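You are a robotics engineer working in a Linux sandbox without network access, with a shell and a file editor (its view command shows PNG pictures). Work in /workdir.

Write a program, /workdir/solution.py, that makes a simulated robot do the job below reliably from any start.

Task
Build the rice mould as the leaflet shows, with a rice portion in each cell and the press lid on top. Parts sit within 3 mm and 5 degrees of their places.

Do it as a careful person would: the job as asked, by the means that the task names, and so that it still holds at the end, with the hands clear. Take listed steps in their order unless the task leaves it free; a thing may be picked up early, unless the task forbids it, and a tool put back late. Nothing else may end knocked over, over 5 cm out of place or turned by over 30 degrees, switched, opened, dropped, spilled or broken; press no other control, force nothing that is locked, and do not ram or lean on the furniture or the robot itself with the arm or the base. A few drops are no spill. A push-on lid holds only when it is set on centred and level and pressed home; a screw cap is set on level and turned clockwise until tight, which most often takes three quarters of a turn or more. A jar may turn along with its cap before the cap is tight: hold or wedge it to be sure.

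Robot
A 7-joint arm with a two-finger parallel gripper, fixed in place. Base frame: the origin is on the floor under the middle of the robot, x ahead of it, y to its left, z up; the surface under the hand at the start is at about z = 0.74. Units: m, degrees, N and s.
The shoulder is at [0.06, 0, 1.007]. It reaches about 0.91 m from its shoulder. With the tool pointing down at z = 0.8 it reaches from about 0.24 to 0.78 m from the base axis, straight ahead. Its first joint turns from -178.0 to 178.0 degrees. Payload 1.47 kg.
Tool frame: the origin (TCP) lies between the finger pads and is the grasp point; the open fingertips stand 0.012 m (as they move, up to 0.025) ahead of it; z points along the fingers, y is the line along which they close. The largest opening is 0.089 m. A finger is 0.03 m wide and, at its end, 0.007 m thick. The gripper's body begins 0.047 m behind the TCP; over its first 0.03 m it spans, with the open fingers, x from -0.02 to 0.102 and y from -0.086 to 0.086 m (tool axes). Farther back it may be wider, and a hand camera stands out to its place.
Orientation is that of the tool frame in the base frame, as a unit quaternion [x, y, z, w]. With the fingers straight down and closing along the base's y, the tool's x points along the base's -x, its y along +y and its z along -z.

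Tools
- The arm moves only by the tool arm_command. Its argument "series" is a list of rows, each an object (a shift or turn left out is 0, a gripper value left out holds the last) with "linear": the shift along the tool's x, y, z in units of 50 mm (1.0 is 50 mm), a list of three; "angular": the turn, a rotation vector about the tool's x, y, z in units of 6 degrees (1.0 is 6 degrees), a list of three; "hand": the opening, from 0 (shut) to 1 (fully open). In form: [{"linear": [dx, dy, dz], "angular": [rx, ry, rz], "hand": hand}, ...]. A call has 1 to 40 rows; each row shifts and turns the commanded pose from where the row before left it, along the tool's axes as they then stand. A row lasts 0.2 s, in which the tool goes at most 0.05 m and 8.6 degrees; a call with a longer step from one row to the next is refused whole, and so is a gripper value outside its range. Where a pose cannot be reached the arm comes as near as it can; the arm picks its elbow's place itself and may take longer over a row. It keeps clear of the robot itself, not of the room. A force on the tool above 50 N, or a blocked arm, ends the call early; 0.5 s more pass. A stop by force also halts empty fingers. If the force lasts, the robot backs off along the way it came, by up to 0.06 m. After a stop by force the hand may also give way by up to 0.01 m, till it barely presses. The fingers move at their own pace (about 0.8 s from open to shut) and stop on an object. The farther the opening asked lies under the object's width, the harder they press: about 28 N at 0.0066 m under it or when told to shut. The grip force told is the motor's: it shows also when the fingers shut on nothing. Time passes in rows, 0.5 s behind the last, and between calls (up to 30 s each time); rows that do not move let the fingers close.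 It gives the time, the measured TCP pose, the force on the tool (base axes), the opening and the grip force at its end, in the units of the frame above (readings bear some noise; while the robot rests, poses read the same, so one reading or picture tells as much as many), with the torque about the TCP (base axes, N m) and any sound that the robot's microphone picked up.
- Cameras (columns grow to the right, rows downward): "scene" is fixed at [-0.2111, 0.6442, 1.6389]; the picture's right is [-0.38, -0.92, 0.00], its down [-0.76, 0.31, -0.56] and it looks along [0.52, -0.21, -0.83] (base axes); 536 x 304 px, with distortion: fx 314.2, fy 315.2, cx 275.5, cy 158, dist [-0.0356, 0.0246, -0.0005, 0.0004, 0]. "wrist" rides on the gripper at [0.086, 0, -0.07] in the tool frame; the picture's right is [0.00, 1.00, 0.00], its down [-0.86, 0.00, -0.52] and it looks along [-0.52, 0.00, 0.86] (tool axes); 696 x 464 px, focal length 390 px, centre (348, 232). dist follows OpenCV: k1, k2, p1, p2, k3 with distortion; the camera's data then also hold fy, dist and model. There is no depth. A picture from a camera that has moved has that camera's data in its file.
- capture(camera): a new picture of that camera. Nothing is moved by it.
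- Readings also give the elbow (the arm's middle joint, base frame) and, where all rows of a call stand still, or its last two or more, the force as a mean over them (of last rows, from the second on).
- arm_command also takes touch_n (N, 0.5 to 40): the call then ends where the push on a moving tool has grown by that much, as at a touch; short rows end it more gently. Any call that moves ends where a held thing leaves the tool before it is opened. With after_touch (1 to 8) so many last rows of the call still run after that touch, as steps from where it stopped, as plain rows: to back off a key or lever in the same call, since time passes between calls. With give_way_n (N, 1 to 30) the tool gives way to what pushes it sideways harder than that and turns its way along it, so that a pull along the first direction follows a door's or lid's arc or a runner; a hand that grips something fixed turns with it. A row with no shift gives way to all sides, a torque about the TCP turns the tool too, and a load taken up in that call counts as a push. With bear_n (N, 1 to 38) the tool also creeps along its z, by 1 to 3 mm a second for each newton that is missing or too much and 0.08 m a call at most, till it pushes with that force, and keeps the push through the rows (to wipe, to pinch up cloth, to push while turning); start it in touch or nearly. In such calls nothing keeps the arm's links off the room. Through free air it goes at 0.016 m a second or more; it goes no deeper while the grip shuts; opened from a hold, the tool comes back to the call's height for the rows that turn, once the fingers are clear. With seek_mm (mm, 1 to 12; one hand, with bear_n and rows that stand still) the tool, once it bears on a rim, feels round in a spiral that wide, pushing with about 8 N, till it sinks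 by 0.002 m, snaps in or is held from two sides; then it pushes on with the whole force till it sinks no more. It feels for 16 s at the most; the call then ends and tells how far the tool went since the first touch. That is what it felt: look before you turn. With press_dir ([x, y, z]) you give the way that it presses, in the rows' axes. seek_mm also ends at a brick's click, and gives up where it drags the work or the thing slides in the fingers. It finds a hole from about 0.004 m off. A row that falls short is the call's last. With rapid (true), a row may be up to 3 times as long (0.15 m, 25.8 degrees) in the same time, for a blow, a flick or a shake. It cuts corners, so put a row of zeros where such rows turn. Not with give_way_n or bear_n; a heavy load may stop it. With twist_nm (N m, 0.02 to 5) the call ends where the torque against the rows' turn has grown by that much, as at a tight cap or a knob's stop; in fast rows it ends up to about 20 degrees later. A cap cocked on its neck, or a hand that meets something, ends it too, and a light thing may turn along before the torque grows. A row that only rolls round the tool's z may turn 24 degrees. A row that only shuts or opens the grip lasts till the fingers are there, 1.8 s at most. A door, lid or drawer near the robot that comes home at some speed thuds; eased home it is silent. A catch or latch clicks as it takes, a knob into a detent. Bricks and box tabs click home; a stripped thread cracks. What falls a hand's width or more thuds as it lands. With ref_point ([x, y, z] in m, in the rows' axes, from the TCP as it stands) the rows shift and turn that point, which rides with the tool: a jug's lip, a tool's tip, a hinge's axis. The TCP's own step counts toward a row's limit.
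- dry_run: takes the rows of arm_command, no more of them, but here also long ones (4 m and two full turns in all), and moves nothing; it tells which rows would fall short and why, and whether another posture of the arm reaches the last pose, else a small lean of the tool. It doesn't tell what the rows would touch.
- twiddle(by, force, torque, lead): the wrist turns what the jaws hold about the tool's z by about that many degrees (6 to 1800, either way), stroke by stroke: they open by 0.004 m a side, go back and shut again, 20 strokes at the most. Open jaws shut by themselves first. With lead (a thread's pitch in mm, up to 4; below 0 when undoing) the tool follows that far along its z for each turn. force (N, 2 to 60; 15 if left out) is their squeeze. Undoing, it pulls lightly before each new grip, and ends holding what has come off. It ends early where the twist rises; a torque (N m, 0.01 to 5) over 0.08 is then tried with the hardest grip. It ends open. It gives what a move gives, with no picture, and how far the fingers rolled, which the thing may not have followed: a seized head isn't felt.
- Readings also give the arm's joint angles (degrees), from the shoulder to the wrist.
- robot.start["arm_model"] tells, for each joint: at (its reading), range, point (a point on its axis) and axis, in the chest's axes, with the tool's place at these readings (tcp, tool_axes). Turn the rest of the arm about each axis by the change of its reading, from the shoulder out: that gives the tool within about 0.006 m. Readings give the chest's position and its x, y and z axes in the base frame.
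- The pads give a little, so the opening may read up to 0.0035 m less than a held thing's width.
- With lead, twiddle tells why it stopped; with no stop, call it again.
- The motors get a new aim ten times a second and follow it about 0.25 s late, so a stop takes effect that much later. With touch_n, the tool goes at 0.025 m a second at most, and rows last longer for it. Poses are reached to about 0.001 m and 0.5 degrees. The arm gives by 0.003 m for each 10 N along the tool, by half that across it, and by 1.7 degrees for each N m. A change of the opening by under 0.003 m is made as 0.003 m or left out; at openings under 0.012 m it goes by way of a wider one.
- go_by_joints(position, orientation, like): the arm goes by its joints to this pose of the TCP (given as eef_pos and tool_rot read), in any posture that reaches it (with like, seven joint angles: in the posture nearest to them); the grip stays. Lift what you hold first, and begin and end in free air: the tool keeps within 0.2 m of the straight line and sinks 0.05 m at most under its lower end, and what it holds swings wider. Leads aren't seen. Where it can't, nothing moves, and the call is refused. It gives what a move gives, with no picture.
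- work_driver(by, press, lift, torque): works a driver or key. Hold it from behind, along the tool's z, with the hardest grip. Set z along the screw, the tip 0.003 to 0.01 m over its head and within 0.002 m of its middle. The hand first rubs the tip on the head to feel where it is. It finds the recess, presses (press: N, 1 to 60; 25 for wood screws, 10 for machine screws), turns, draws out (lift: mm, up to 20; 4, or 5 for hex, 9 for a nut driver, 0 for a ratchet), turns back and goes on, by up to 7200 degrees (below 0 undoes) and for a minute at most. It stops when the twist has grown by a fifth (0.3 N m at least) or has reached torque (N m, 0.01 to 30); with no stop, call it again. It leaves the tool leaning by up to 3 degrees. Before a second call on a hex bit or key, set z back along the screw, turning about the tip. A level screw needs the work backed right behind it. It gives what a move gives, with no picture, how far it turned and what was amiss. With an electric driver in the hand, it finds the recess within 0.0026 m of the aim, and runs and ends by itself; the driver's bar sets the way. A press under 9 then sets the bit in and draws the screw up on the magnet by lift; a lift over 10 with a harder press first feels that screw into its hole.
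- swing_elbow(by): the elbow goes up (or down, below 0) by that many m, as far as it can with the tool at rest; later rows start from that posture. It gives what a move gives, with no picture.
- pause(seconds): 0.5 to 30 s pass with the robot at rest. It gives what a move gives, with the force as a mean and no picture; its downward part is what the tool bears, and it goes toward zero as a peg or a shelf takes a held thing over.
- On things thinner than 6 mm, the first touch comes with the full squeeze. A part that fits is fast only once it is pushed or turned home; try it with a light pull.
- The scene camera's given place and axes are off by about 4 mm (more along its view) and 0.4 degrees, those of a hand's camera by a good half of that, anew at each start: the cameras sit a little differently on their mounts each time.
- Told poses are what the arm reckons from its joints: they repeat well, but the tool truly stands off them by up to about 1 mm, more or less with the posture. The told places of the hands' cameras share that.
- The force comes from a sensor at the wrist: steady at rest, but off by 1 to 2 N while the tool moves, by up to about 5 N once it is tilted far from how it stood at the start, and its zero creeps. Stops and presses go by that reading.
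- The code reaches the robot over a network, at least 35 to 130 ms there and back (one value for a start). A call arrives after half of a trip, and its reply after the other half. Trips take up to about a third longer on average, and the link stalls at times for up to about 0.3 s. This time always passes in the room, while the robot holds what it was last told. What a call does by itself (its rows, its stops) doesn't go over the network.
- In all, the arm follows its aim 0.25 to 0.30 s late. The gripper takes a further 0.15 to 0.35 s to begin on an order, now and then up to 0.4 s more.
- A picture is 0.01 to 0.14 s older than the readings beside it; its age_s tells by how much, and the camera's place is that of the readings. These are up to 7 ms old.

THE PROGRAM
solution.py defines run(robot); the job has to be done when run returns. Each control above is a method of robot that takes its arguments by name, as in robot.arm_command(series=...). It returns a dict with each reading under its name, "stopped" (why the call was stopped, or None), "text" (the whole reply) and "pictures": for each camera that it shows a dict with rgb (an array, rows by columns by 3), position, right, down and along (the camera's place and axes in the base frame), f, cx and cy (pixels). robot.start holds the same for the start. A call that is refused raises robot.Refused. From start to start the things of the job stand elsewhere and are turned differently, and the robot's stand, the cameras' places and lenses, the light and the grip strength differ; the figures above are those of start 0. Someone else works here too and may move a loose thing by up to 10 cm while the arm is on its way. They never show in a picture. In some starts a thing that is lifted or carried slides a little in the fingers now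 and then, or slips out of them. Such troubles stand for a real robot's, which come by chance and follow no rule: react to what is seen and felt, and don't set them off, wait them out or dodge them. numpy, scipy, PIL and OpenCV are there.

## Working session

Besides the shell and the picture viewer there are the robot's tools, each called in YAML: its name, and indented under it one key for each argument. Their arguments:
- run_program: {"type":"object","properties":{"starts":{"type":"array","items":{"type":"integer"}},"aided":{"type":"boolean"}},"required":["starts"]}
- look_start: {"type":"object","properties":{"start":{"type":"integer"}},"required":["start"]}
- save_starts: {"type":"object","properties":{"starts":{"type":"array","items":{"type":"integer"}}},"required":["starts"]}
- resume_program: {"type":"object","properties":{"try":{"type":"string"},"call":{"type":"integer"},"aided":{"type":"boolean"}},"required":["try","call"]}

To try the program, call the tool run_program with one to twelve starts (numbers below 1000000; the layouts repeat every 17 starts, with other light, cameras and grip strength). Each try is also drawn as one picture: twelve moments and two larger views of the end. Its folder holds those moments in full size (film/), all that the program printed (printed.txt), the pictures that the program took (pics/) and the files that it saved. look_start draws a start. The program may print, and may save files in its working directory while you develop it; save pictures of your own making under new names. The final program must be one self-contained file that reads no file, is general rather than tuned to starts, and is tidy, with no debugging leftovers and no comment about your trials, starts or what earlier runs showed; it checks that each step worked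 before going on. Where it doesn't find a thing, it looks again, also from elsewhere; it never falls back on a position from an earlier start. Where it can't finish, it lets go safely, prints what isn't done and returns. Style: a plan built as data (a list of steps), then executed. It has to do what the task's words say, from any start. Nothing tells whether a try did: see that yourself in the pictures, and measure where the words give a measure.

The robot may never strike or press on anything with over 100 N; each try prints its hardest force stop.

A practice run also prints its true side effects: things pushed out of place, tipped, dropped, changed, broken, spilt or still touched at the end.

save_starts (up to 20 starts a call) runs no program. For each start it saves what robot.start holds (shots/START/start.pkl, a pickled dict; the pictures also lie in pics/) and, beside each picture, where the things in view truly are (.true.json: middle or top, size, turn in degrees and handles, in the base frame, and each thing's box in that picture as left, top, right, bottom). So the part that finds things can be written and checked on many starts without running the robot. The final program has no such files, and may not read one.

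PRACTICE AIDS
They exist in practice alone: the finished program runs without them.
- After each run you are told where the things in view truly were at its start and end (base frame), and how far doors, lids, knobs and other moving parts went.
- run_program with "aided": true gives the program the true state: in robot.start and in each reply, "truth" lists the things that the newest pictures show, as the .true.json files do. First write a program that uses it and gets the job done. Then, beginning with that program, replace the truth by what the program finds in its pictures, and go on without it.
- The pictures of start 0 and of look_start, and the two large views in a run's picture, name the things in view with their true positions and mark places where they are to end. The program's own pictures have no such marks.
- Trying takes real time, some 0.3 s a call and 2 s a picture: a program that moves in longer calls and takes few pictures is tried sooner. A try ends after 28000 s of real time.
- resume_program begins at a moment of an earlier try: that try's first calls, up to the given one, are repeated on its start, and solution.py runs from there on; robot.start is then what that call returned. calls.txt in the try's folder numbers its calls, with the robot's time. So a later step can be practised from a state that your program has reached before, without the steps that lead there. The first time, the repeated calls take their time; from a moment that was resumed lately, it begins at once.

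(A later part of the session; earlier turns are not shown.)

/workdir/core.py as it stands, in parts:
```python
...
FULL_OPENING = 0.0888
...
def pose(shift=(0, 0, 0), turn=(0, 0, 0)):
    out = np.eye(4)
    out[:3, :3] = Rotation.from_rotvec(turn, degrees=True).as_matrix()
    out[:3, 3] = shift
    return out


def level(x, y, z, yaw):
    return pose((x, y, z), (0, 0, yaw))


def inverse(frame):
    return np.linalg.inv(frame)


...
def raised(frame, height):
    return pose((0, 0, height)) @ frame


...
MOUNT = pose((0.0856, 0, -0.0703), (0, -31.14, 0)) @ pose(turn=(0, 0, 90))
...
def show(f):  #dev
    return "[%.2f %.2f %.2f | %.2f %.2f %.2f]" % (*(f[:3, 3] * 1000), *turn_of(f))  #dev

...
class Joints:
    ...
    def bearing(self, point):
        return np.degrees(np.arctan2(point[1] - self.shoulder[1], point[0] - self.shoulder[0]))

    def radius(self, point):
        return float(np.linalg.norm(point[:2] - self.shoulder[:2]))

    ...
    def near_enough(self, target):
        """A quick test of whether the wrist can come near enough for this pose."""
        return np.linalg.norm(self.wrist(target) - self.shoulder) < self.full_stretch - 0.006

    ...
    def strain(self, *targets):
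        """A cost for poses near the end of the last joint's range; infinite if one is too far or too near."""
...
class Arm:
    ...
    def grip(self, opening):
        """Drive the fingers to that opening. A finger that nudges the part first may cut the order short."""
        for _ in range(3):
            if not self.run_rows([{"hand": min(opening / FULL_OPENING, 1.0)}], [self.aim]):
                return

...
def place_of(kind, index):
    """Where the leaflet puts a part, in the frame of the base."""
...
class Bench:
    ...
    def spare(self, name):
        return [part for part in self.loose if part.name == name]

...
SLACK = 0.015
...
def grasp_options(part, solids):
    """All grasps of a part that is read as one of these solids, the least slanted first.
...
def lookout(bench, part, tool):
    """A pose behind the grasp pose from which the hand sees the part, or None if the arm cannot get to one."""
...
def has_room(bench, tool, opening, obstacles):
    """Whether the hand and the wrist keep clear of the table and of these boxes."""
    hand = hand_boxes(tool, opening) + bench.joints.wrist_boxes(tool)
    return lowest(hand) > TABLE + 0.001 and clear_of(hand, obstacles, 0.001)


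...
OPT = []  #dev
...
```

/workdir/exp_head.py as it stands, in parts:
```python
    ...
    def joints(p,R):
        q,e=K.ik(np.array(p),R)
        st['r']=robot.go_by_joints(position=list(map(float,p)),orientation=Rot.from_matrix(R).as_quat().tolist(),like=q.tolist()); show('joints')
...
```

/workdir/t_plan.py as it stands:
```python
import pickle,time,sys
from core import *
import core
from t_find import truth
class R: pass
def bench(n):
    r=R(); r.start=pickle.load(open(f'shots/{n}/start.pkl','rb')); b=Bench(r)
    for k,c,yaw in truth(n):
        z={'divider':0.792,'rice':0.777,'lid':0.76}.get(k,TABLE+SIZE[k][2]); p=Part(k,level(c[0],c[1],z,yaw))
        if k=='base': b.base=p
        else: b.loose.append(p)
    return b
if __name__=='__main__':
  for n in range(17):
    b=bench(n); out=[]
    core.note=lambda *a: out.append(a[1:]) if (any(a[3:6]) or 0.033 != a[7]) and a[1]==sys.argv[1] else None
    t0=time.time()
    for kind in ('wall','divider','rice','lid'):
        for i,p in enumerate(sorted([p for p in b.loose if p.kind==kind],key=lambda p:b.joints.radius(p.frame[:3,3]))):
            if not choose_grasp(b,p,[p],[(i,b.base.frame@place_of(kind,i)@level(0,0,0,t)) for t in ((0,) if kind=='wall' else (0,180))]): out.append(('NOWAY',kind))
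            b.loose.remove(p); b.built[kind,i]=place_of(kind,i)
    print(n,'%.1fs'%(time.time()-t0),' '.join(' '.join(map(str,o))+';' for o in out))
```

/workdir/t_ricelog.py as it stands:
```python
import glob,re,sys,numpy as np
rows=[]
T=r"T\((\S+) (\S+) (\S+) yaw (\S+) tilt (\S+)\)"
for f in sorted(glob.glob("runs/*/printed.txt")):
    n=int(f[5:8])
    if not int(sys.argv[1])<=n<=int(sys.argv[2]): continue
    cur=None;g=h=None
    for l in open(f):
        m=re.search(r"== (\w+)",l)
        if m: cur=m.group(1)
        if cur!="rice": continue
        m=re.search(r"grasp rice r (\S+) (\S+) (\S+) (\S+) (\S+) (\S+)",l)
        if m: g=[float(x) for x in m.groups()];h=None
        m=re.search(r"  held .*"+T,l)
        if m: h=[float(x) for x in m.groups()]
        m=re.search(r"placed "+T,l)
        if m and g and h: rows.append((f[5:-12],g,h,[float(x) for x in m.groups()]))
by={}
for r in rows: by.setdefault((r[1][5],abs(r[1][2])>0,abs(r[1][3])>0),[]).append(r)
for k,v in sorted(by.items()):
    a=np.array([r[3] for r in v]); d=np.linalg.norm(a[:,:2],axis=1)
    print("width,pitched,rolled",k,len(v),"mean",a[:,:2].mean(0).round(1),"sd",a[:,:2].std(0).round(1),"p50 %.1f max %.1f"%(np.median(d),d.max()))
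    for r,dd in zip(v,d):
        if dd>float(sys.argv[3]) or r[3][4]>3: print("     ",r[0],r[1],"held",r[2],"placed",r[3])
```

```bash
cd /workdir && cat src/50_arm.py src/60_bench.py
```

```text
# ---------------------------------------------------------------- the arm

class Joints:
    """The arm's own model, to choose postures with the elbow up and to tell what is in reach."""

    def __init__(self, start):
        model = start["arm_model"]
        chest = np.array(start["chest position"])
        self.zero, self.limits = np.radians(model["at"]), np.array(model["range"])
        self.axes = np.array(model["axis"]) / np.linalg.norm(model["axis"], axis=1, keepdims=True)
        self.points = np.array(model["point"]) + chest
        self.tool = pose(np.array(model["tcp"]) + chest)
        self.tool[:3, :3] = Rotation.from_matrix(np.array(model["tool_axes"]).T).as_matrix()
        self.shoulder = self.points[1]
        self.full_stretch = np.linalg.norm(np.diff(self.points[[1, 3, 5]], axis=0), axis=1).sum()
        wrist = apply(inverse(self.tool), self.points[5])
        self.flange, self.wrist_step = -wrist[2], np.hypot(*wrist[:2])

    def forward(self, angles):
        turns = Rotation.from_rotvec(self.axes * (angles - self.zero)[:, None]).as_matrix()
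        frame, axes, points = np.eye(4), [], []
        for turn, axis, point in zip(turns, self.axes, self.points):
            axes.append(frame[:3, :3] @ axis)
            points.append(apply(frame, point))
            joint = np.eye(4)
            joint[:3, :3], joint[:3, 3] = turn, point - turn @ point
            frame = frame @ joint
        return frame @ self.tool, np.array(axes), np.array(points)

    def bearing(self, point):
        return np.degrees(np.arctan2(point[1] - self.shoulder[1], point[0] - self.shoulder[0]))

    def radius(self, point):
        return float(np.linalg.norm(point[:2] - self.shoulder[:2]))

    def at(self, bearing, radius, height):
        return np.array([*(self.shoulder[:2] + radius * level(0, 0, 0, bearing)[:2, 0]), height])

    def wrist(self, tool):
        """About where the wrist joint is with the tool at that pose."""
        flange = apply(tool, (0, 0, -self.flange))
        toward = self.shoulder - flange
        toward -= tool[:3, 2] * (toward @ tool[:3, 2])
        return flange + self.wrist_step * toward / np.linalg.norm(toward)

    def wrist_boxes(self, tool):
        middles = [apply(tool, (0, 0, -0.14)), apply(tool, (0, 0, -0.2)), self.wrist(tool)]
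        return [(pose(middle), np.full(3, 0.05)) for middle in middles]

    def near_enough(self, target):
        """A quick test of whether the wrist can come near enough for this pose."""
        return np.linalg.norm(self.wrist(target) - self.shoulder) < self.full_stretch - 0.006

    def solve(self, target, swing):
        """Joint angles for the pose with the third joint at swing, or None if there are none with some margin."""
        bearing = self.bearing(target[:3, 3])
        angles = np.radians([bearing - swing, 10, swing, 90, 0, 75, wrap(bearing - yaw_of(target))])
        for _ in range(40):
            tool, axes, points = self.forward(angles)
            miss = np.r_[target[:3, 3] - tool[:3, 3], 0.3 * np.radians(turn_of(target @ inverse(tool)))]
            if np.linalg.norm(miss) < 1e-4:
                degrees = np.degrees(angles)
                degrees[6] = wrap(degrees[6])
                inside = np.all((degrees > self.limits[:, 0] + 8) & (degrees < self.limits[:, 1] - 8))
                bent = np.linalg.norm(points[5] - self.shoulder) < self.full_stretch - 0.006
                return degrees if inside and bent else None
            slopes = np.vstack([np.cross(axes, tool[:3, 3] - points).T, 0.3 * axes.T])
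            slopes[:, 2] = 0
            step = slopes.T @ np.linalg.solve(slopes @ slopes.T + 1e-4 * np.eye(6), miss)
            angles = angles + step * min(1.0, 0.4 / (np.abs(step).max() + 1e-9))
        return None

    def posture(self, target):
        for swing in (0, 30, -30, 60, -60) if self.near_enough(target) else ():
            angles = self.solve(target, swing)
            if angles is not None:
                return angles
        return None

    def way(self, angles, target):
        """The tool's poses as the joints go from these angles to the posture for that pose."""
        end = self.posture(target)
        if end is None:
            raise Trouble("a pose is out of reach")
        return [self.forward(np.radians(between))[0] for between in np.linspace(angles, end, 12)[1:-1]]

    def strain(self, *targets):
        """A cost for poses near the end of the last joint's range; infinite if one is too far or too near."""
        postures = [self.posture(target) for target in targets]
        folds = [172 if lean_of(target) < 15 else 155 for target in targets]
        if any(angles is None or angles[3] > fold for angles, fold in zip(postures, folds)):
            return np.inf
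        return sum(abs(angles[2]) + abs(angles[6]) / 20 + max(0.0, abs(angles[6]) - 130) for angles in postures)


class Arm:
    """Moves the tool and keeps track of the commanded pose, which each row builds on."""

    def __init__(self, robot):
        self.robot, self.joints = robot, Joints(robot.start)
        self.reading = robot.start
        self.aim = self.measured()
        self.correction = np.eye(4)
        self.offsets = [self.aim[:3, 3] - (camera_frame(robot.start["pictures"]["wrist"]) @ inverse(MOUNT))[:3, 3]]
        self.settled = True
        CLOCK[0] = self  #dev

    def measured(self):
        frame = pose(self.reading["eef_pos"])
        frame[:3, :3] = Rotation.from_quat(self.reading["tool_rot"]).as_matrix()
        return frame

    @property
    def offset(self):
        """The steady difference between the arm's own coordinates and those of its camera."""
        return pose(np.mean(self.offsets, axis=0))

    @property
    def tool(self):
        return inverse(self.offset) @ self.measured()

    @property
    def goal(self):
        return inverse(self.offset) @ self.aim

    @property
    def opening(self):
        return self.reading["grip_width"]

    def run_rows(self, rows, aims, **options):
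        """Send rows. Returns why they were cut short, or None."""
        before = self.aim
        self.reading = self.robot.arm_command(series=rows, **options)
        if self.reading["stopped"] and "as was asked" not in self.reading["stopped"]:  #dev
            note("STOPPED", self.reading["stopped"], self.reading["eef_pos"], self.opening)  #dev
        if "sound" in self.reading["text"]:  #dev
            note("SOUND", [l for l in self.reading["text"].splitlines() if "sound" in l])  #dev
        self.settled, stopped = False, self.reading["stopped"]
        self.aim = aims[-1]
        if stopped or "bear_n" in options:
            now = self.measured()
            self.aim = now
            if stopped and "as was asked" in stopped:
                line = np.array([before] + aims)[:, :3, 3]
                line = np.concatenate([np.linspace(a, b, 40) for a, b in zip(line, line[1:])])
                nearest = np.linalg.norm(line - now[:3, 3], axis=1).argmin()
                self.aim = aims[nearest // 40].copy()
                self.aim[:3, 3] = line[nearest]
        return stopped

    def move(self, *targets, step=0.04, turn=7.0, opening=None, rest=0, **options):
        """Go through these tool poses in straight lines, step metres and turn degrees a row at most."""
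        aims, last = [], self.aim
        for target in targets:
            target = self.offset @ target
            change = inverse(last) @ target
            shift, twist = change[:3, 3], turn_of(change)
            count = int(np.ceil(max(np.linalg.norm(shift) / step, np.linalg.norm(twist) / turn) - 1e-6))
            aims += [last @ pose(shift * k / count, twist * k / count) for k in range(1, count + 1)]
            last = target
        aims += [last] * max(rest, opening is not None and not aims and abs(opening - self.opening) > 0.003)
        for first in range(0, len(aims), 40):
            batch = aims[first:first + 40]
            changes = [inverse(a) @ b for a, b in zip([self.aim] + batch, batch)]
            rows = [{"linear": (c[:3, 3] / 0.05).tolist(), "angular": (turn_of(c) / 6).tolist()} for c in changes]
            if opening is not None:
                rows[0]["hand"] = min(opening / FULL_OPENING, 1.0)
            stopped = self.run_rows(rows, batch, **options)
            if stopped:
                return stopped
        self.settled = self.settled or rest >= 2
        return None

    def grip(self, opening):
        """Drive the fingers to that opening. A finger that nudges the part first may cut the order short."""
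        for _ in range(3):
            if not self.run_rows([{"hand": min(opening / FULL_OPENING, 1.0)}], [self.aim]):
                return

    def swing(self, target):
        """Go to the pose by the joints, into the posture with the elbow up. Returns why it was cut short, or None."""
        aim = self.offset @ target
        angles = self.joints.posture(aim)
        if angles is None:
            raise Trouble("a pose is out of reach")
        try:
            self.reading = self.robot.go_by_joints(position=aim[:3, 3].tolist(), like=angles.tolist(),
                                                   orientation=Rotation.from_matrix(aim[:3, :3]).as_quat().tolist())
        except self.robot.Refused:
            note("SWING REFUSED")  #dev
            return self.move(*self.joints.way(self.reading["joint angles"], target), target, step=0.03)
        self.settled, self.aim = False, self.measured() if self.reading["stopped"] else aim
        if self.reading["stopped"] or "sound" in self.reading["text"]:  #dev
            note("SWING STOPPED", self.reading["eef_pos"], [l for l in self.reading["text"].splitlines() if "sound" in l])  #dev
        return self.reading["stopped"]

    def rest(self):
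        """Let the arm come to rest in free air, and go on from where it truly stands."""
        if not self.settled:
            self.reading, self.settled = self.robot.pause(seconds=0.5), True
        if np.linalg.norm((self.aim - self.measured())[:3, 3]) > 0.0008:
            self.aim = self.measured()

    def look(self):
        self.rest()
        reply = self.robot.capture(camera="wrist")
        self.truth = reply.get("truth")  #dev
        view = View(reply["pictures"]["wrist"], self.correction, self.opening)
        self.offsets.append(self.measured()[:3, 3] - view.tool[:3, 3])
        return view


# ---------------------------------------------------------------- the work table

def place_of(kind, index):
    """Where the leaflet puts a part, in the frame of the base."""
    height = MOULD_TOP - BASE_TOP
    if kind == "wall":
        return level(0, 0, 0, 180 * index) @ level(0, GROOVE_Y, height, 0)
    if kind == "divider":
        return level(SLOT_X[index], 0, height, 90)
    if kind == "rice":
        return level(CELL_X[index], 0, SIZE["rice"][2], 90)
    return level(0, 0, height + SIZE["lid"][2], 0)


class Bench:
    """What is known to lie where, and the moves and looks that the steps are made of."""

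    def __init__(self, robot):
        self.arm = Arm(robot)
        self.joints = self.arm.joints
        scene = robot.start["pictures"]["scene"]
        eye, along = np.array(scene["position"]), np.array(scene["along"])
        self.ahead = self.joints.bearing(eye + along * (TABLE - eye[2]) / along[2])
        self.base = None
        self.loose = []
        self.built = {}
        self.held = None
        self.grasp = None
        self.taken_at = None
        self.reached_for = []
        self.tries_in_hand = 0
        self.upset = False

    def standing(self, but=None):
        """All parts known to be on the table or in the mould."""
        parts = [part for part in self.loose if part is not but]
        if self.base:
            parts += [self.base] + [Part(kind, self.base.frame @ frame) for (kind, _), frame in self.built.items()]
        return parts

    def obstacles(self, but=None):
        return [box for part in self.standing(but) for box in part.boxes()]

    def carried(self, tool):
        return [Part(self.held.kind, tool @ self.held.frame)] if self.held else []

    def spare(self, name):
        return [part for part in self.loose if part.name == name]

    def missing(self, name):
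        """How many parts of that name are not built in yet."""
        return COUNT[name] - sum(kind == name for kind, _ in self.built)

    def place(self, kind, index):
        """Where a part has to go. A divider goes by the slots of the walls as they stand."""
        if kind != "divider":
            return self.base.frame @ place_of(kind, index)
        ends = [apply(self.base.frame @ self.built["wall", side], (x, SLOT_DEPTH - SIZE["wall"][1] / 2, 0))
                for side, x in enumerate((SLOT_X[index], -SLOT_X[index]))]
        return level(*(ends[0] + ends[1]) / 2, np.degrees(np.arctan2(*(ends[0] - ends[1])[1::-1])))

    def walls_lean(self):
        """Whether the tops of the two walls stand farther apart or closer than the grooves allow."""
        if self.missing("wall"):
            return False
        return abs(self.built["wall", 0][1, 3] - self.built["wall", 1][1, 3] - 2 * GROOVE_Y) > 0.0035

    # Moving

    def above(self, tool):
        """The pose raised until the hand and its load pass over everything."""
        boxes = hand_boxes(tool, 0.03) + [box for part in self.carried(tool) for box in part.boxes()]
        top = max([MOULD_TOP] + [box_corners(*box)[:, 2].max() for box in self.obstacles()])
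        return raised(tool, max(0.0, top + 0.03 - lowest(boxes)))

    def drawn_in(self, tool):
        """The pose drawn back from the leaflet, which stands behind the parts."""
        point = tool[:3, 3]
        if point[2] > 1.08:
            return tool
        inside = self.joints.at(self.joints.bearing(point), min(self.joints.radius(point), 0.6), point[2])
        return pose(inside - point) @ tool

    def fly(self, target, opening=None):
        """Go to the pose over the top of everything."""
        here = self.arm.goal
        if gap(here, target) < 0.11 and np.linalg.norm(turn_of(inverse(here) @ target)) < 25:
            self.go(self.above(here), self.above(target), opening=opening)
            return self.come_down(target)
        start, end = self.drawn_in(self.above(here)), self.drawn_in(self.above(target))
        self.go(self.above(here), start, opening=opening)
        # The hand and its load may dip on the way; both ends are then raised by as much.
        dip = max((self.above(tool) - tool)[2, 3] for tool in self.joints.way(self.arm.reading["joint angles"], end))
        if dip > 0.02:
            note("  dip", round(dip, 3))  #dev
            start, end = (tool if self.joints.posture(raised(tool, dip)) is None else raised(tool, dip)
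                          for tool in (start, end))
            self.go(start)
        stopped = self.arm.swing(end)
        if stopped:
            raise Trouble("a move was stopped: " + stopped)
        self.go(self.above(target))
        self.come_down(target)

    def come_down(self, target):
        """Go down among the parts, stopping at anything that is not known to be there."""
        start = self.arm.goal
        stopped = self.arm.move(target, step=0.005, touch_n=8)
        if stopped:
            self.go(start)
            raise Trouble("a move was stopped: " + stopped)

    def go(self, *targets, **options):
        """Move through free air."""
        stopped = self.arm.move(*targets, step=0.03 if self.held else 0.04, **options)
        if stopped:
            raise Trouble("a move was stopped: " + stopped)

    # Looking

    def camera_at(self, bearing, radius, height, lean):
        """The tool pose with the camera at that place round the robot and the hand leaning outwards."""
        eye = pose(self.joints.at(bearing, radius, height), (0, 0, bearing))
        return eye @ DOWN @ pose(turn=(0, lean, 0)) @ pose(-MOUNT[:3, 3])

    def camera_over(self, point, height=1.12):
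        """A tool pose from which the surroundings of a point on the table are in view."""
        distance = self.joints.radius(point)
        radius = np.clip(distance - 0.03, 0.36, 0.62)
        lean = 24 + np.degrees(np.arctan2(distance - radius, height - TABLE))
        return self.camera_at(self.joints.bearing(point), radius, height, lean)

    def look_round(self, point, stands):
        """Pictures of a point, one for each turn of the hand, distance of the camera and lean."""
        views = []
        for turn, distance, lean in stands:
            hand = level(0, 0, 0, turn) @ DOWN @ pose(turn=(0, lean, 0)) @ pose(turn=turn_of(MOUNT))
            tools = [pose(point, (0, 0, self.joints.bearing(point))) @ pose(turn=(0, -outward, 0)) @ hand
                     @ pose((0, 0.03, -distance)) @ inverse(MOUNT) for outward in (0, 12, 24, 36)]
            for tool in [tool for tool in tools if self.joints.posture(tool) is not None][:1]:
                self.fly(tool, opening=FULL_OPENING)
                views.append(self.arm.look())
        return views

    def sweep(self, near=None):
        """Pictures of the table from more and more places, the first one from over the point near."""
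        tools = [self.camera_at(self.ahead + turn, *ring) for *ring, turns in SURVEY for turn in turns]
        for tool in ([] if near is None else [self.camera_over(near)]) + tools:
            self.fly(tool, opening=None if self.held else FULL_OPENING)
            view = self.arm.look()
            yield view.without(self.carried(view.tool))

    def findings(self, view, name):
        if name == "base" and self.built:
            walls = search(view, "wall", MOULD_TOP - SIZE["wall"][2])
            found = [(quality, Part(name, wall.frame @ inverse(place_of("wall", index))))
                     for quality, wall in walls for index in (0, 1) if ("wall", index) in self.built]
            return [(quality, base) for quality, base in found
                    if abs(wrap(yaw_of(base.frame) - yaw_of(self.base.frame))) < 90
                    and colour_share(view, base)[0] > 0.15]
        found = search_rice(view) if name == "rice" else search(view, name)
        boards = [part for part in self.standing() if part.kind in ("base", "rack") and part.kind != name]
        found = [(quality, part) for quality, part in found
                 if not any(board.covers(part.frame[:3, 3], -0.01) for board in boards)]
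        if self.upset and name in ("wall", "lid") and len(found) < self.missing(name):
            found += [(quality, part) for quality, part in self.fallen(view, name)
                      if not any(part.covers(other.frame[:3, 3], 0.012) for _, other in found)]
        return found

    def fallen(self, view, name):
        """Walls or lids in the picture that lie otherwise than at the start."""
        halfway = (TABLE + BASE_TOP) / 2
        if name == "lid":
            return search_askew(view, name, MOULD_TOP + LID_PADS / 2) or search_askew(view, name, halfway + LID_PADS)
        found = [(0.9 * quality, part) for quality, part in search(view, "flat wall") if quality > 0.85]
        found += search_askew(view, "flat wall", halfway) + search_askew(view, "wall", BASE_TOP - GROOVE_DEPTH / 2)
        walls = [Part(kind, self.base.frame @ frame) for (kind, _), frame in self.built.items() if kind == "wall"]
        return [(quality, part) for quality, part in distinct(found)
                if not any(part.covers(wall.frame[:3, 3], 0.004) for wall in walls)]

    def survey(self, wanted, near=None):
        """Look over the table until these numbers of parts are found."""
        found = {name: [] for name in wanted}
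        unsure = list(wanted)
        for view in self.sweep(near):
            for name in unsure:
                found[name] = distinct(found[name] + self.findings(view, name))
            unsure = [name for name in wanted if sum(quality > 0.75 for quality, _ in found[name]) < wanted[name]]
            if not unsure:
                break
        note("survey", {k: [(round(float(q), 2), p.kind) if p.flat else round(float(q), 2) for q, p in v] for k, v in found.items()})  #dev
        return [part for name in wanted for _, part in found[name][:self.missing(name)]]

    def restock(self, wanted, near=None):
        """Forget where the parts of these names were, and find them anew."""
        self.loose = [part for part in self.loose if part.name not in wanted]
        self.loose += self.survey(wanted, near)

    def find_dividers(self, near):
        """See which dividers stand in the rack, and whether one has fallen near that point or anywhere else."""
        views = self.look_round(np.array([*near[:2], TABLE + 0.02]), ROUND_A_STRAY)
        racks = [rack for rack in self.spare("rack") if gap(rack.frame, pose(near)) < 0.25]
        if not self.spare("rack") or any(fit(views, rack, dividers_in(rack), reach=0.012) < 0.68 for rack in racks):
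            self.restock({"rack": 1}, near)
            racks = self.spare("rack")
            for rack in racks:
                views = self.look_round(rack.frame[:3, 3], ROUND_A_STRAY)
                fit(views, rack, dividers_in(rack), reach=0.012)
        before = [part.frame for part in self.spare("divider") if not part.flat]
        self.loose = [part for part in self.loose if part.name != "divider" or not (part.flat or racks)]
        for rack in racks:
            slots = dividers_in(rack)
            for one in slots:
                others = [rack] + [other for other in slots if other is not one]
                if stands_in(views, one, others, expected=any(gap(one.frame, frame) < 0.018 for frame in before)):
                    self.loose.append(one)
        note("  in rack", len(self.spare("divider")), "of", self.missing("divider"))  #dev
        if len(self.spare("divider")) >= self.missing("divider") or self.add_stray(views, near, 0.05):
            return
        known = [part for part in self.standing() if part.name == "divider"]
        tried = []
        for view in itertools.chain(views[-1:], self.sweep(near)):
            for point in stray_green(view, known):
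                if self.joints.radius(point) < 0.8 and all(np.linalg.norm(point - other) > 0.05 for other in tried):
                    tried.append(point)
                    if self.add_stray(self.look_round(point, ROUND_A_STRAY), point, 0.06):
                        return
        self.restock({"rack": 1}, near)

    def add_stray(self, views, near, within):
        """Measure a fallen divider that lies near the point in these pictures. False if there is none."""
        known = [part for part in self.standing() if part.name == "divider"]
        points = [point for view in views for point in stray_green(view, known)
                  if np.linalg.norm((point - near)[:2]) < within]
        stray = points and locate_stray(views, known, self.standing(), np.mean(points, axis=0))
        if not stray:
            return False
        self.lay_level(views, stray, self.standing())
        self.loose.append(stray)
        return True

    def lay_level(self, views, stray, others):
        """Take a fallen part as lying level on the table or on another part, if the pictures allow that."""
        middle = stray.frame[:3, 3]
        for floor in [TABLE] + [part.frame[2, 3] for part in others if part.covers(middle)]:
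            laid = Part(stray.kind, level(*middle[:2], floor + SIZE[stray.kind][2], yaw_of(stray.frame)))
            if (lean_of(stray.frame) < 12 and abs(middle[2] - laid.frame[2, 3]) < 0.006
                    and fit(views, laid, others, reach=0.002) > match(views, stray, others) - 0.1):
                stray.frame = laid.frame
        note("  stray at", show(stray.frame))  #dev

    def look_again(self, name, near):
        """Find anew the parts of that name that are not built in yet."""
        self.upset = True
        if name == "divider":
            return self.find_dividers(near)
        self.restock({name: min(self.missing(name), 3)}, near)
        for stray in [part for part in self.spare(name) if part.flat or lean_of(part.frame) > 0.01]:
            self.measure_stray(stray)

    def measure_stray(self, stray):
        """Measure a fallen wall or lid from several sides, since it may lie aslant on other things."""
        views = self.look_round(stray.frame[:3, 3], ROUND_A_LONG_STRAY)
        if len(views) < 2:
            return
        guesses = [stray] + [part for view in views for _, part in self.fallen(view, stray.name)
                             if gap(part.frame, stray.frame) < 0.03]
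        qualities = [fit(views, guess, (), 0.009, ASKEW[guess.kind], (0, 1, 2)) for guess in guesses]
        best = guesses[np.argmax(qualities)]
        note("  askew", np.round(qualities, 2), best.kind, show(best.frame))  #dev
        self.loose.remove(stray)
        if max(qualities) > 0.6:
            self.loose.append(best)
            if best.flat:
                self.lay_level(views, best, [self.base])

    def track(self, view, reach=0.004, needed=0.6):
        """Bring the poses of the base and of the walls in it up to date. False if they are not there."""
        walls = {index: Part(kind, self.base.frame @ frame)
                 for (kind, index), frame in self.built.items() if kind == "wall"}
        load, base = self.carried(view.tool), Part("base", self.base.frame)
        qualities = [fit([view], wall, load, reach) for wall in walls.values()]
        implied = [inverse(base.frame) @ wall.frame @ inverse(place_of("wall", index)) for index, wall in walls.items()]
        if len(walls) == 2:
            base.frame = base.frame @ level(*sum(implied)[:2, 3] / 2, 0, (yaw_of(implied[0]) + yaw_of(implied[1])) / 2)
            qualities.append(float(np.all(np.abs(implied[0] - implied[1])[:2, 3] < (0.004, 0.012))))
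        elif walls:
            if gap(implied[0], np.eye(4)) > 0.002:
                base.frame = base.frame @ implied[0]
            fit([view], base, load + list(walls.values()), 0.002, spread=(0, 0.002, 0, 0, 0, 0.3), search=(1,))
        else:
            qualities.append(fit([view], base, load, reach) - 0.1)
        note("  track", np.round(qualities, 2), show(inverse(self.base.frame) @ base.frame), *map(show, implied))  #dev
        if min(qualities) < needed:
            return False
        self.base = base
        for index, wall in walls.items():
            self.built["wall", index] = inverse(base.frame) @ wall.frame
        return True

    def follow_base(self, view):
        """Track the base in a close picture; if it has been moved, find it again."""
        if not (self.track(view) or self.track(view, reach=0.012, needed=0.75)):
            self.find_base_again()
            raise Trouble("the base is not where it was")

    def find_base_again(self):
        for base in self.survey({"base": 1}, near=self.base.frame[:3, 3]):
            turned = abs(wrap(yaw_of(base.frame) - yaw_of(self.base.frame))) > 90
            self.base = Part("base", base.frame @ HALF_TURN if turned else base.frame)
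```

```bash
cd /workdir && ls runs | tail -40 | tr '\n' ' '; for d in runs/045_start10 runs/045_start44; do ls -d $d*; grep -E "== rice|grasp rice|confirm rice|held|placed|TROUBLE" $d*/printed.txt | sed -n '/== rice portion 1/,$p' | cut -c1-170 | head -50; done
```

```text
042_start160 042_start161 042_start162 042_start163 042_start164 042_start165 042_start166 042_start167 042_start168 042_start169 042_start170 042_start171 043_start172 043_start173 043_start174 043_start175 043_start176 043_start177 043_start178 043_start179 043_start180 043_start181 043_start182 043_start183 044_start0 044_start12 044_start3 044_start5 045_start0 045_start10 045_start11 045_start44 046_start0 046_start1 046_start10 046_start11 046_start12 046_start3 046_start6 046_start9 runs/045_start10
 308.4 == rice portion 1
 308.4 grasp rice r 0.629 0 0 0 0.019 0.033
 314.5   confirm rice [4.46 -1.16 0.00 | 0.00 0.00 -1.62] T(0.8 -1.7 0.0 yaw -3 tilt 0)
 326.0   held [-0.12 0.00 -0.00 | 0.00 -0.00 -0.00] T(-0.1 -0.4 0.4 yaw -0 tilt 0)
 333.4   placed T(0.7 -0.7 -0.5 yaw 1 tilt 0)
 333.4 == rice portion 2
 333.4 grasp rice r 0.687 0 0 0 0.019 0.033
 338.8   confirm rice [5.57 -1.77 0.00 | 0.00 0.00 -3.58] T(-0.1 -0.9 0.0 yaw -3 tilt 0)
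 349.8 TROUBLE the fingers met something on their way to the rice
 349.8 grasp rice r 0.707 0 0 0 0.019 0.033
 355.7   confirm rice [4.70 0.16 0.00 | 0.00 0.00 -2.16] T(0.9 -1.3 0.0 yaw -3 tilt 0)
 367.1   held [0.36 0.00 0.00 | -0.00 -0.00 -0.00] T(0.8 -0.0 0.5 yaw -1 tilt 0)
 374.4   placed T(1.2 -0.7 -0.5 yaw -0 tilt 0)
 374.4 == rice portion 3
 374.4 grasp rice r 0.763 0 24 0 0.019 0.033
 382.7   confirm rice [-6.67 -2.39 0.00 | 0.00 0.00 -5.08] T(12.8 0.9 0.0 yaw 0 tilt 0)
 400.0   held [3.11 0.00 -0.04 | 0.00 -0.00 -0.00] T(9.2 0.6 0.7 yaw 1 tilt 0)
 407.4   placed T(-5.8 -0.4 7.5 yaw 0 tilt 34)
 407.4 == rice portion 4
 407.4 grasp rice r 0.716 0 -6 0 0.023 0.051
 416.4   confirm rice [1.62 -3.88 0.00 | 0.00 0.00 -4.57] T(2.6 1.3 0.0 yaw -1 tilt 0)
 422.3 STOPPED stopped in row 1: the held thing left the tool; the commanded pose is now the measured one [0.5918, -0.4726, 0.7776] 0.049
 431.2   held [0.00 0.25 -0.00 | 0.00 -0.00 -0.00] T(-0.0 0.4 0.3 yaw -0 tilt 0)
 431.2 TROUBLE a wall leans in its groove
 472.7 grasp rice r 0.747 0 -12 0 0.023 0.051
 480.3   confirm rice [1.42 -3.53 0.00 | 0.00 0.00 -4.34] T(2.9 0.4 0.0 yaw -3 tilt 0)
 494.9   held [0.00 -0.23 0.00 | -0.00 -0.00 0.00] T(0.4 -0.2 0.3 yaw -0 tilt 0)
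 494.9 TROUBLE a wall leans in its groove
 534.9 grasp rice r 0.716 0 -6 0 0.023 0.051
 540.9   confirm rice [1.55 -3.72 0.00 | 0.00 0.00 -5.86] T(2.0 1.2 0.0 yaw -1 tilt 0)
 547.0 STOPPED stopped in row 1: the held thing left the tool; the commanded pose is now the measured one [0.5943, -0.47, 0.7777] 0.0502
 556.1   held [-0.00 1.00 -0.01 | 0.00 -0.00 0.00] T(0.6 0.3 0.8 yaw -0 tilt 0)
 556.1 TROUBLE a wall leans in its groove
 593.9 grasp rice r 0.747 0 -12 0 0.023 0.051
 600.8   confirm rice [1.64 -3.23 0.00 | 0.00 0.00 -4.04] T(2.7 0.3 0.0 yaw -2 tilt 0)
 615.2   held [0.00 -0.23 0.00 | -0.00 -0.00 -0.00] T(0.5 -0.1 1.6 yaw -0 tilt 0)
 615.2 TROUBLE a wall leans in its groove
 653.4 grasp rice r 0.718 0 -6 0 0.023 0.051
 661.0   confirm rice [1.60 -3.38 0.00 | 0.00 0.00 -5.03] T(2.8 1.0 0.0 yaw -2 tilt 0)
 674.4   held [-0.00 0.37 -0.00 | -0.00 0.00 0.00] T(0.6 0.1 0.5 yaw -1 tilt 0)
 674.4 TROUBLE a wall leans in its groove
 713.3 grasp rice r 0.748 0 -12 0 0.023 0.051
 719.4   confirm rice [1.22 -3.53 0.00 | 0.00 0.00 -3.67] T(2.6 -0.1 0.0 yaw -3 tilt 0)
 731.3   held [0.00 -0.00 0.00 | 0.00 0.00 -0.00] T(0.3 -0.0 0.1 yaw -2 tilt 0)
 731.3 TROUBLE a wall leans in its groove
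 770.0 grasp rice r 0.719 0 -6 0 0.023 0.051
 775.9   confirm rice [1.43 -3.62 0.00 | 0.00 0.00 -5.40] T(2.2 1.1 0.0 yaw -1 tilt 0)
 781.8 STOPPED stopped in row 1: the held thing left the tool; the commanded pose is now the measured one [0.5992, -0.4694, 0.808] 0.0486
rice portion 4: a move was stopped: stopped in row 1: the held thing left the tool; the commanded pose is now the measured one
 781.8 TROUBLE a move was stopped: stopped in row 1: the held thing left the tool; th
runs/045_start44
 287.4 == rice portion 1
 287.4 grasp rice r 0.626 0 0 0 0.019 0.033
 293.5   confirm rice [3.79 -0.25 0.00 | 0.00 0.00 -0.72] T(-1.5 -0.4 0.0 yaw -5 tilt 0)
 305.6   held [-0.36 0.00 -0.00 | -0.00 -0.00 -0.00] T(-1.0 0.3 1.0 yaw -0 tilt 1)
 312.5   placed T(-1.0 -0.1 -0.5 yaw -0 tilt 0)
 312.5 == rice portion 2
 312.5 grasp rice r 0.684 0 0 0 0.019 0.033
 317.9   confirm rice [3.50 -0.67 0.00 | 0.00 0.00 -4.01] T(-1.5 0.4 0.0 yaw -2 tilt 0)
 332.2   held [-0.60 -0.00 -0.00 | 0.00 -0.00 0.00] T(-0.8 0.4 -0.4 yaw -0 tilt 0)
 339.1   placed T(-0.1 0.3 -0.5 yaw 1 tilt 0)
 339.1 == rice portion 3
 339.1 grasp rice r 0.705 0 0 0 0.019 0.033
 344.2   confirm rice [3.20 -0.06 0.00 | 0.00 0.00 -3.39] T(-0.3 -0.2 0.0 yaw -3 tilt 0)
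 358.8   held [0.24 0.00 0.00 | -0.00 0.00 0.00] T(0.3 0.7 0.0 yaw -0 tilt 0)
 365.9   placed T(-0.3 0.7 -0.5 yaw 1 tilt 0)
 365.9 == rice portion 4
 365.9 grasp rice r 0.744 0 18 0 0.019 0.033
 375.5   confirm rice [-6.55 -0.76 0.00 | 0.00 0.00 -6.81] T(9.1 1.0 0.0 yaw 0 tilt 0)
 389.7   held [0.60 -0.00 -0.01 | 0.00 -0.00 0.00] T(9.8 -0.6 0.3 yaw 1 tilt 0)
 392.4 TROUBLE the rice portion does not go in
 395.6   held [-1.35 0.00 0.02 | 0.00 0.00 -0.00] T(10.1 -0.5 0.6 yaw 1 tilt 3)
 402.9   placed T(-4.3 0.9 8.5 yaw -0 tilt 42)
 402.9 == rice portion 5
 402.9 grasp rice r 0.760 0 24 0 0.019 0.033
 410.5   confirm rice [-7.87 -0.48 0.00 | 0.00 0.00 -4.78] T(11.3 0.4 0.0 yaw -0 tilt 0)
 425.6   held [2.74 0.00 -0.03 | -0.00 -0.00 -0.00] T(9.3 -0.1 -0.5 yaw 1 tilt 0)
 432.9   placed T(-3.5 0.0 -0.5 yaw 2 tilt 0)
 450.2   held [0.00 0.54 2.91 | 0.04 0.04 0.25] T(1.3 0.4 -0.2 yaw -1 tilt 1)
 450.2 TROUBLE a wall leans in its groove
 515.0   held [0.01 0.49 3.80 | 0.03 -0.31 0.23] T(0.4 0.2 -0.0 yaw -1 tilt 1)
 521.5 TROUBLE the lid does not go in
 525.5   held [-0.01 0.07 -0.12 | 0.00 0.16 -0.12] T(1.0 -0.0 0.4 yaw 0 tilt 1)
 532.2 TROUBLE the lid does not go in
 573.0 TROUBLE the lid is not in the fingers
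 601.8   held [0.00 0.34 -0.08 | 0.02 -0.24 0.09] T(0.4 0.7 0.4 yaw -1 tilt 0)
 608.3 TROUBLE the lid does not go in
 611.6   held [-0.01 0.06 0.07 | 0.00 0.43 -0.02] T(0.2 0.5 -0.1 yaw -0 tilt 0)
 618.1 TROUBLE the lid does not go in
 660.8   held [-0.00 0.35 -0.62 | 0.03 -0.32 0.09] T(0.4 0.3 0.4 yaw 0 tilt 0)
 667.3 TROUBLE the lid does not go in
```

```bash
cd /workdir && python t_ricelog.py 30 46 2.2; sed -n '/^def search_rice/,/^def [a-z_]*(/p' src/40_find.py; sed -n '/^def slide_of/,/^def [a-z_]*(/p' src/*.py
```

```text
width,pitched,rolled (0.033, False, False) 28 mean [-0.4 -0.3] sd [0.8 0.6] p50 1.0 max 1.8
width,pitched,rolled (0.033, True, False) 8 mean [-1.   0.1] sd [2.9 0.8] p50 2.3 max 5.8
      045_start10 [0.763, 0.0, 24.0, 0.0, 0.019, 0.033] held [9.2, 0.6, 0.7, 1.0, 0.0] placed [-5.8, -0.4, 7.5, 0.0, 34.0]
      045_start44 [0.744, 0.0, 18.0, 0.0, 0.019, 0.033] held [10.1, -0.5, 0.6, 1.0, 3.0] placed [-4.3, 0.9, 8.5, -0.0, 42.0]
      045_start44 [0.76, 0.0, 24.0, 0.0, 0.019, 0.033] held [9.3, -0.1, -0.5, 1.0, 0.0] placed [-3.5, 0.0, -0.5, 2.0, 0.0]
      046_start6 [0.715, 0.0, 6.0, 0.0, 0.019, 0.033] held [2.7, 0.2, -4.2, 0.0, 3.0] placed [1.9, 1.4, -0.5, -0.0, 0.0]
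width,pitched,rolled (0.033, True, True) 2 mean [1.5 2.9] sd [0.6 0.6] p50 3.4 max 3.6
      040_start146 [0.745, 0.0, 6.0, 5.0, 0.019, 0.033] held [-1.1, -0.8, 2.7, 0.0, 5.0] placed [0.8, 3.5, -0.5, 0.0, 0.0]
      040_start146 [0.761, 0.0, 12.0, 5.0, 0.019, 0.033] held [-0.4, -1.3, 2.1, 0.0, 5.0] placed [2.1, 2.3, -0.5, 1.0, 0.0]
width,pitched,rolled (0.051, False, False) 32 mean [ 0.  -0.2] sd [1.1 1.3] p50 1.1 max 4.5
      046_start0 [0.679, 0.0, 0.0, 0.0, 0.023, 0.051] held [0.7, 3.6, -7.4, -0.0, 1.0] placed [0.7, -4.4, 1.5, 1.0, 28.0]
      046_start1 [0.638, 0.0, 0.0, 0.0, 0.023, 0.051] held [0.2, -2.3, 0.7, -2.0, 0.0] placed [-0.1, -2.3, -0.5, 2.0, 0.0]
      046_start1 [0.554, 0.0, 0.0, 0.0, 0.023, 0.051] held [0.4, -1.6, 0.6, -30.0, 90.0] placed [-0.6, -1.5, -0.5, 90.0, 90.0]
      046_start11 [0.663, 0.0, 0.0, 0.0, 0.023, 0.051] held [-0.5, 0.4, -0.5, -0.0, 0.0] placed [3.3, 0.0, -0.5, -0.0, 0.0]
      046_start12 [0.529, 0.0, 0.0, 0.0, 0.023, 0.051] held [2.1, 0.0, 0.9, -2.0, 1.0] placed [-2.7, -0.2, -0.5, 1.0, 0.0]
      046_start6 [0.632, 0.0, 0.0, 0.0, 0.023, 0.051] held [0.5, 0.3, 0.8, -0.0, 0.0] placed [1.4, 1.7, -0.5, -0.0, 0.0]
      046_start6 [0.633, 0.0, 0.0, 0.0, 0.023, 0.051] held [-0.1, -2.2, 1.0, -3.0, 0.0] placed [1.2, 3.2, -0.5, 3.0, 0.0]
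width,pitched,rolled (0.051, True, False) 8 mean [ 0.  -0.6] sd [0.5 0.9] p50 1.1 max 2.0
      046_start11 [0.718, 0.0, -6.0, 0.0, 0.023, 0.051] held [-0.2, -0.0, 0.6, -4.0, 45.0] placed [-0.8, -0.9, -0.5, 1.0, 45.0]
def search_rice(view, height=TABLE + 0.020):
    """Rice portions that lie free and whole in this picture, as (quality, part)."""
    light = view.rgb.mean(2)
    grain = np.abs(cv2.GaussianBlur(light, (0, 0), 0.7) - cv2.GaussianBlur(light, (0, 0), 2.5))
    found = []
    for blob, disc in rice_blobs(view, height):
        outline = view.ground(cv2.convexHull(cv2.findNonZero(blob))[:, 0], height)
        moments = cv2.moments(outline[:, :2].astype(np.float32) * 1000)
        middle = np.array([moments["m10"] / moments["m00"] / 1000, moments["m01"] / moments["m00"] / 1000, height])
        ray = middle - view.camera[:3, 3]
        # The portion's height stretches its outline along the line of sight.
        lean = ray[:2] / ray[2]
        extent = np.array([[moments["mu20"], moments["mu11"]], [moments["mu11"], moments["mu02"]]]) / moments["m00"]
        values, axes = np.linalg.eigh(extent - 75 * np.outer(lean, lean))
        whole = view.free[cv2.dilate(blob, np.ones((5, 5))) > 0].all()
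        inner = cv2.erode(blob, disc) > 0
        if not (whole and inner.any() and 45 < values[0] < 130 and 125 < values[1] < 290):
            continue
        red, green, _ = np.median(view.rgb[inner], axis=0)
        if np.median(grain[inner]) > 1.3 and red < 1.13 * green and green > 0.8 * view.grey:
            frame = level(*middle[:2], height + SIZE["rice"][2] / 2, np.degrees(np.arctan2(axes[1, 1], axes[0, 1])))
            found.append((1 / (1 + lean @ lean), Part("rice", frame)))
    return found


def stands_in(views, divider, others, expected):
def slide_of(view, kind, middle, half, rounding, ends, spread):
    """How far a part that is seen end-on has slid along its x and z, from where its colour ends in the picture.

    The frame middle lies in the part's middle, half is its half length and height, and ends picks the near
    lower corner (1) and the far upper corner (-1). Returns the shift in that frame, or None if an end is not seen.
    """
    eye = apply(inverse(middle), view.camera[:3, 3]) * (1, 0, 1)
    colour, steps = view.colour(kind), np.arange(-0.024, 0.02, 0.0002)
    rows, misses = [np.array([X, Z]) * 0.0003 / np.array(spread)[:, None]], [0.0, 0.0]
    for end in ends:
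        corner = end * (np.sign(eye[0]) * (half[0] - rounding) * X - (half[1] - rounding) * Z)
        outward = np.cross(corner - eye, Y) / np.linalg.norm(corner - eye)
        outward *= np.sign(outward @ corner)
        line = corner + (rounding + steps)[:, None, None] * outward + np.array([-0.0006, 0, 0.0006])[:, None] * Y
        pixels = view.project(apply(middle, line))
        inside = np.all((pixels > 1) & (pixels < np.array(colour.shape[::-1]) - 2), axis=(1, 2))
        filled = gaussian_filter1d(view.sample(colour, pixels).mean(1), 3) > 0.5
        solid = np.convolve(filled, np.ones(10))[:len(steps) - 1] > 9
        runs = np.flatnonzero(filled[:-1] & ~filled[1:] & inside[1:] & solid)
        if not len(runs):
            return None
        last = steps[runs[np.abs(steps[runs]).argmin() if kind == "rice" else -1]]
        change = np.linalg.norm(gaussian_filter1d(view.sample(view.rgb, pixels).mean(1), 2, axis=0, order=1), axis=1)
        rows.append(outward[None])
        misses.append(steps[(change * (np.abs(steps - last) < 0.0015)).argmax()])
    return np.linalg.lstsq(np.vstack(rows), np.array(misses), rcond=None)[0]


def divider_slide(view, divider, ends, spread):
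```

```bash
cd /workdir && ls shots | tr '\n' ' '; grep -E "survey|grasp rice" runs/045_start44/printed.txt | head; cat > t_plan2.py <<'E'
import pickle,sys
from core import *
import core
from t_plan import bench
n=int(sys.argv[1])
b=bench(n)
for kind in ('wall','divider'):
    for i,p in enumerate([p for p in b.loose if p.kind==kind]):
        b.loose.remove(p); b.built[kind,i]=place_of(kind,i)
print('base',show(b.base.frame), 'r',b.joints.radius(b.base.frame[:3,3]), 'shoulder', b.joints.shoulder)
for i,p in enumerate(sorted(b.spare('rice'),key=lambda p:b.joints.radius(p.frame[:3,3]))):
    print(i,show(p.frame),'r %.3f'%b.joints.radius(p.frame[:3,3]),'bearing %.0f'%b.joints.bearing(p.frame[:3,3]))
    if i>=3:
      obstacles=b.obstacles(p)
      for k,pair in enumerate(grasp_options(p,[p])):
        if k>24: break
        for g in pair:
            tool=p.frame@g.approach
            if not b.joints.near_enough(tool): continue
            eye=(inverse(g.held.frame)@MOUNT)[2,3]
            th=[b.base.frame@place_of('rice',i)@level(0,0,0,t)@inverse(g.held.frame) for t in (0,180)]
            print('   ',core.OPT[2:],'eye %.3f'%eye,has_room(b,tool,g.opening,obstacles),has_room(b, tool @ pose((0, 0, -0.06)), FULL_OPENING, obstacles),'strain %.0f'%b.joints.strain(tool),[(has_room(b,raised(t,0.03),g.grip.width+SLACK,obstacles),round(b.joints.strain(t))if np.isfinite(b.joints.strain(t)) else None) for t in th], lookout(b,p,tool) is not None)
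    b.loose.remove(p); b.built['rice',i]=place_of('rice',i)
E
OMP_NUM_THREADS=1 python t_plan2.py 10
```

```text
0 1 10 11 12 127 13 131 14 146 15 16 17 2 26 3 4 43 5 6 7 8 9    4.7 survey {'base': [1.0]}
  37.2 survey {'wall': [1.0, 0.83], 'rack': [0.8], 'rice': [0.96, 0.91, 0.87, 0.85, 0.83], 'lid': [1.0]}
 287.4 grasp rice r 0.626 0 0 0 0.019 0.033
 312.5 grasp rice r 0.684 0 0 0 0.019 0.033
 339.1 grasp rice r 0.705 0 0 0 0.019 0.033
 365.9 grasp rice r 0.744 0 18 0 0.019 0.033
 402.9 grasp rice r 0.760 0 24 0 0.019 0.033
 472.9 survey {'lid': [1.0]}
 557.8 survey {'lid': [1.0]}
 580.9 survey {'lid': [0.96]}
base [526.00 -90.00 766.00 | 0.00 0.00 -50.00] r 0.4747285750826466 shoulder [5.9900e-02 1.0000e-04 1.0071e+00]
0 [555.00 -380.00 777.00 | 0.00 0.00 16.00] r 0.624 bearing -38
1 [575.00 -448.00 777.00 | 0.00 0.00 16.00] r 0.683 bearing -41
2 [644.00 -391.00 777.00 | 0.00 0.00 16.00] r 0.703 bearing -34
3 [594.00 -515.00 777.00 | 0.00 0.00 16.00] r 0.742 bearing -44
    [-12, 0, 0.019, 0.033] eye 0.095 True True strain 3 [(True, 4), (True, 14)] True
    [-12, 0, 0.019, 0.033] eye 0.059 True True strain 6 [(True, 5), (True, 2)] True
    [-6, -5, 0.019, 0.033] eye 0.089 True True strain 3 [(True, 3), (True, 9)] True
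    [-6, -5, 0.019, 0.033] eye 0.071 True True strain 6 [(True, 6), (True, 2)] True
    [-18, 0, 0.019, 0.033] eye 0.102 True True strain 4 [(True, 4), (True, 18)] True
    [-18, 0, 0.019, 0.033] eye 0.050 True True strain 5 [(True, 5), (True, 2)] True
    [-12, -5, 0.019, 0.033] eye 0.098 True True strain 3 [(True, 4), (True, 14)] True
    [-12, -5, 0.019, 0.033] eye 0.062 True True strain 6 [(True, 5), (True, 2)] True
    [-24, 0, 0.019, 0.033] eye 0.109 True True strain 4 [(True, 5), (True, 21)] True
    [-24, 0, 0.019, 0.033] eye 0.039 True True strain 5 [(True, 4), (True, 2)] True
    [-18, -5, 0.019, 0.033] eye 0.105 True True strain 4 [(True, 4), (True, 18)] True
    [-18, -5, 0.019, 0.033] eye 0.052 True True strain 5 [(True, 5), (True, 2)] True
    [-30, 0, 0.019, 0.033] eye 0.114 True True strain 4 [(True, 5), (True, 23)] True
    [-30, 0, 0.019, 0.033] eye 0.028 True True strain 5 [(True, 4), (True, 2)] True
4 [663.00 -458.00 777.00 | 0.00 0.00 16.00] r 0.757 bearing -37
    [-18, 0, 0.019, 0.033] eye 0.102 True True strain 3 [(True, 4), (True, 14)] True
    [-18, 0, 0.019, 0.033] eye 0.050 True True strain 6 [(True, 5), (True, 2)] True
    [-12, -5, 0.019, 0.033] eye 0.098 True True strain 3 [(True, 4), (True, 10)] True
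    [-12, -5, 0.019, 0.033] eye 0.062 True True strain 6 [(True, 5), (True, 2)] True
    [-24, 0, 0.019, 0.033] eye 0.109 True True strain 4 [(True, 5), (True, 17)] True
    [-24, 0, 0.019, 0.033] eye 0.039 True True strain 5 [(True, 4), (True, 2)] True
    [-18, -5, 0.019, 0.033] eye 0.105 True True strain 3 [(True, 4), (True, 14)] True
    [-18, -5, 0.019, 0.033] eye 0.052 True True strain 6 [(True, 5), (True, 2)] True
    [-30, 0, 0.019, 0.033] eye 0.114 True True strain 4 [(True, 5), (True, 19)] True
    [-30, 0, 0.019, 0.033] eye 0.028 True True strain 5 [(True, 4), (True, 2)] True
```

save_starts:
  starts: [44,146,163,180,153,170]

```text
shots/44: start.pkl, pics/000_scene.true.json, pics/000_wrist.true.json
shots/146: start.pkl, pics/000_scene.true.json, pics/000_wrist.true.json
shots/163: start.pkl, pics/000_scene.true.json, pics/000_wrist.true.json
shots/180: start.pkl, pics/000_scene.true.json, pics/000_wrist.true.json
shots/153: start.pkl, pics/000_scene.true.json, pics/000_wrist.true.json
shots/170: start.pkl, pics/000_scene.true.json, pics/000_wrist.true.json
```

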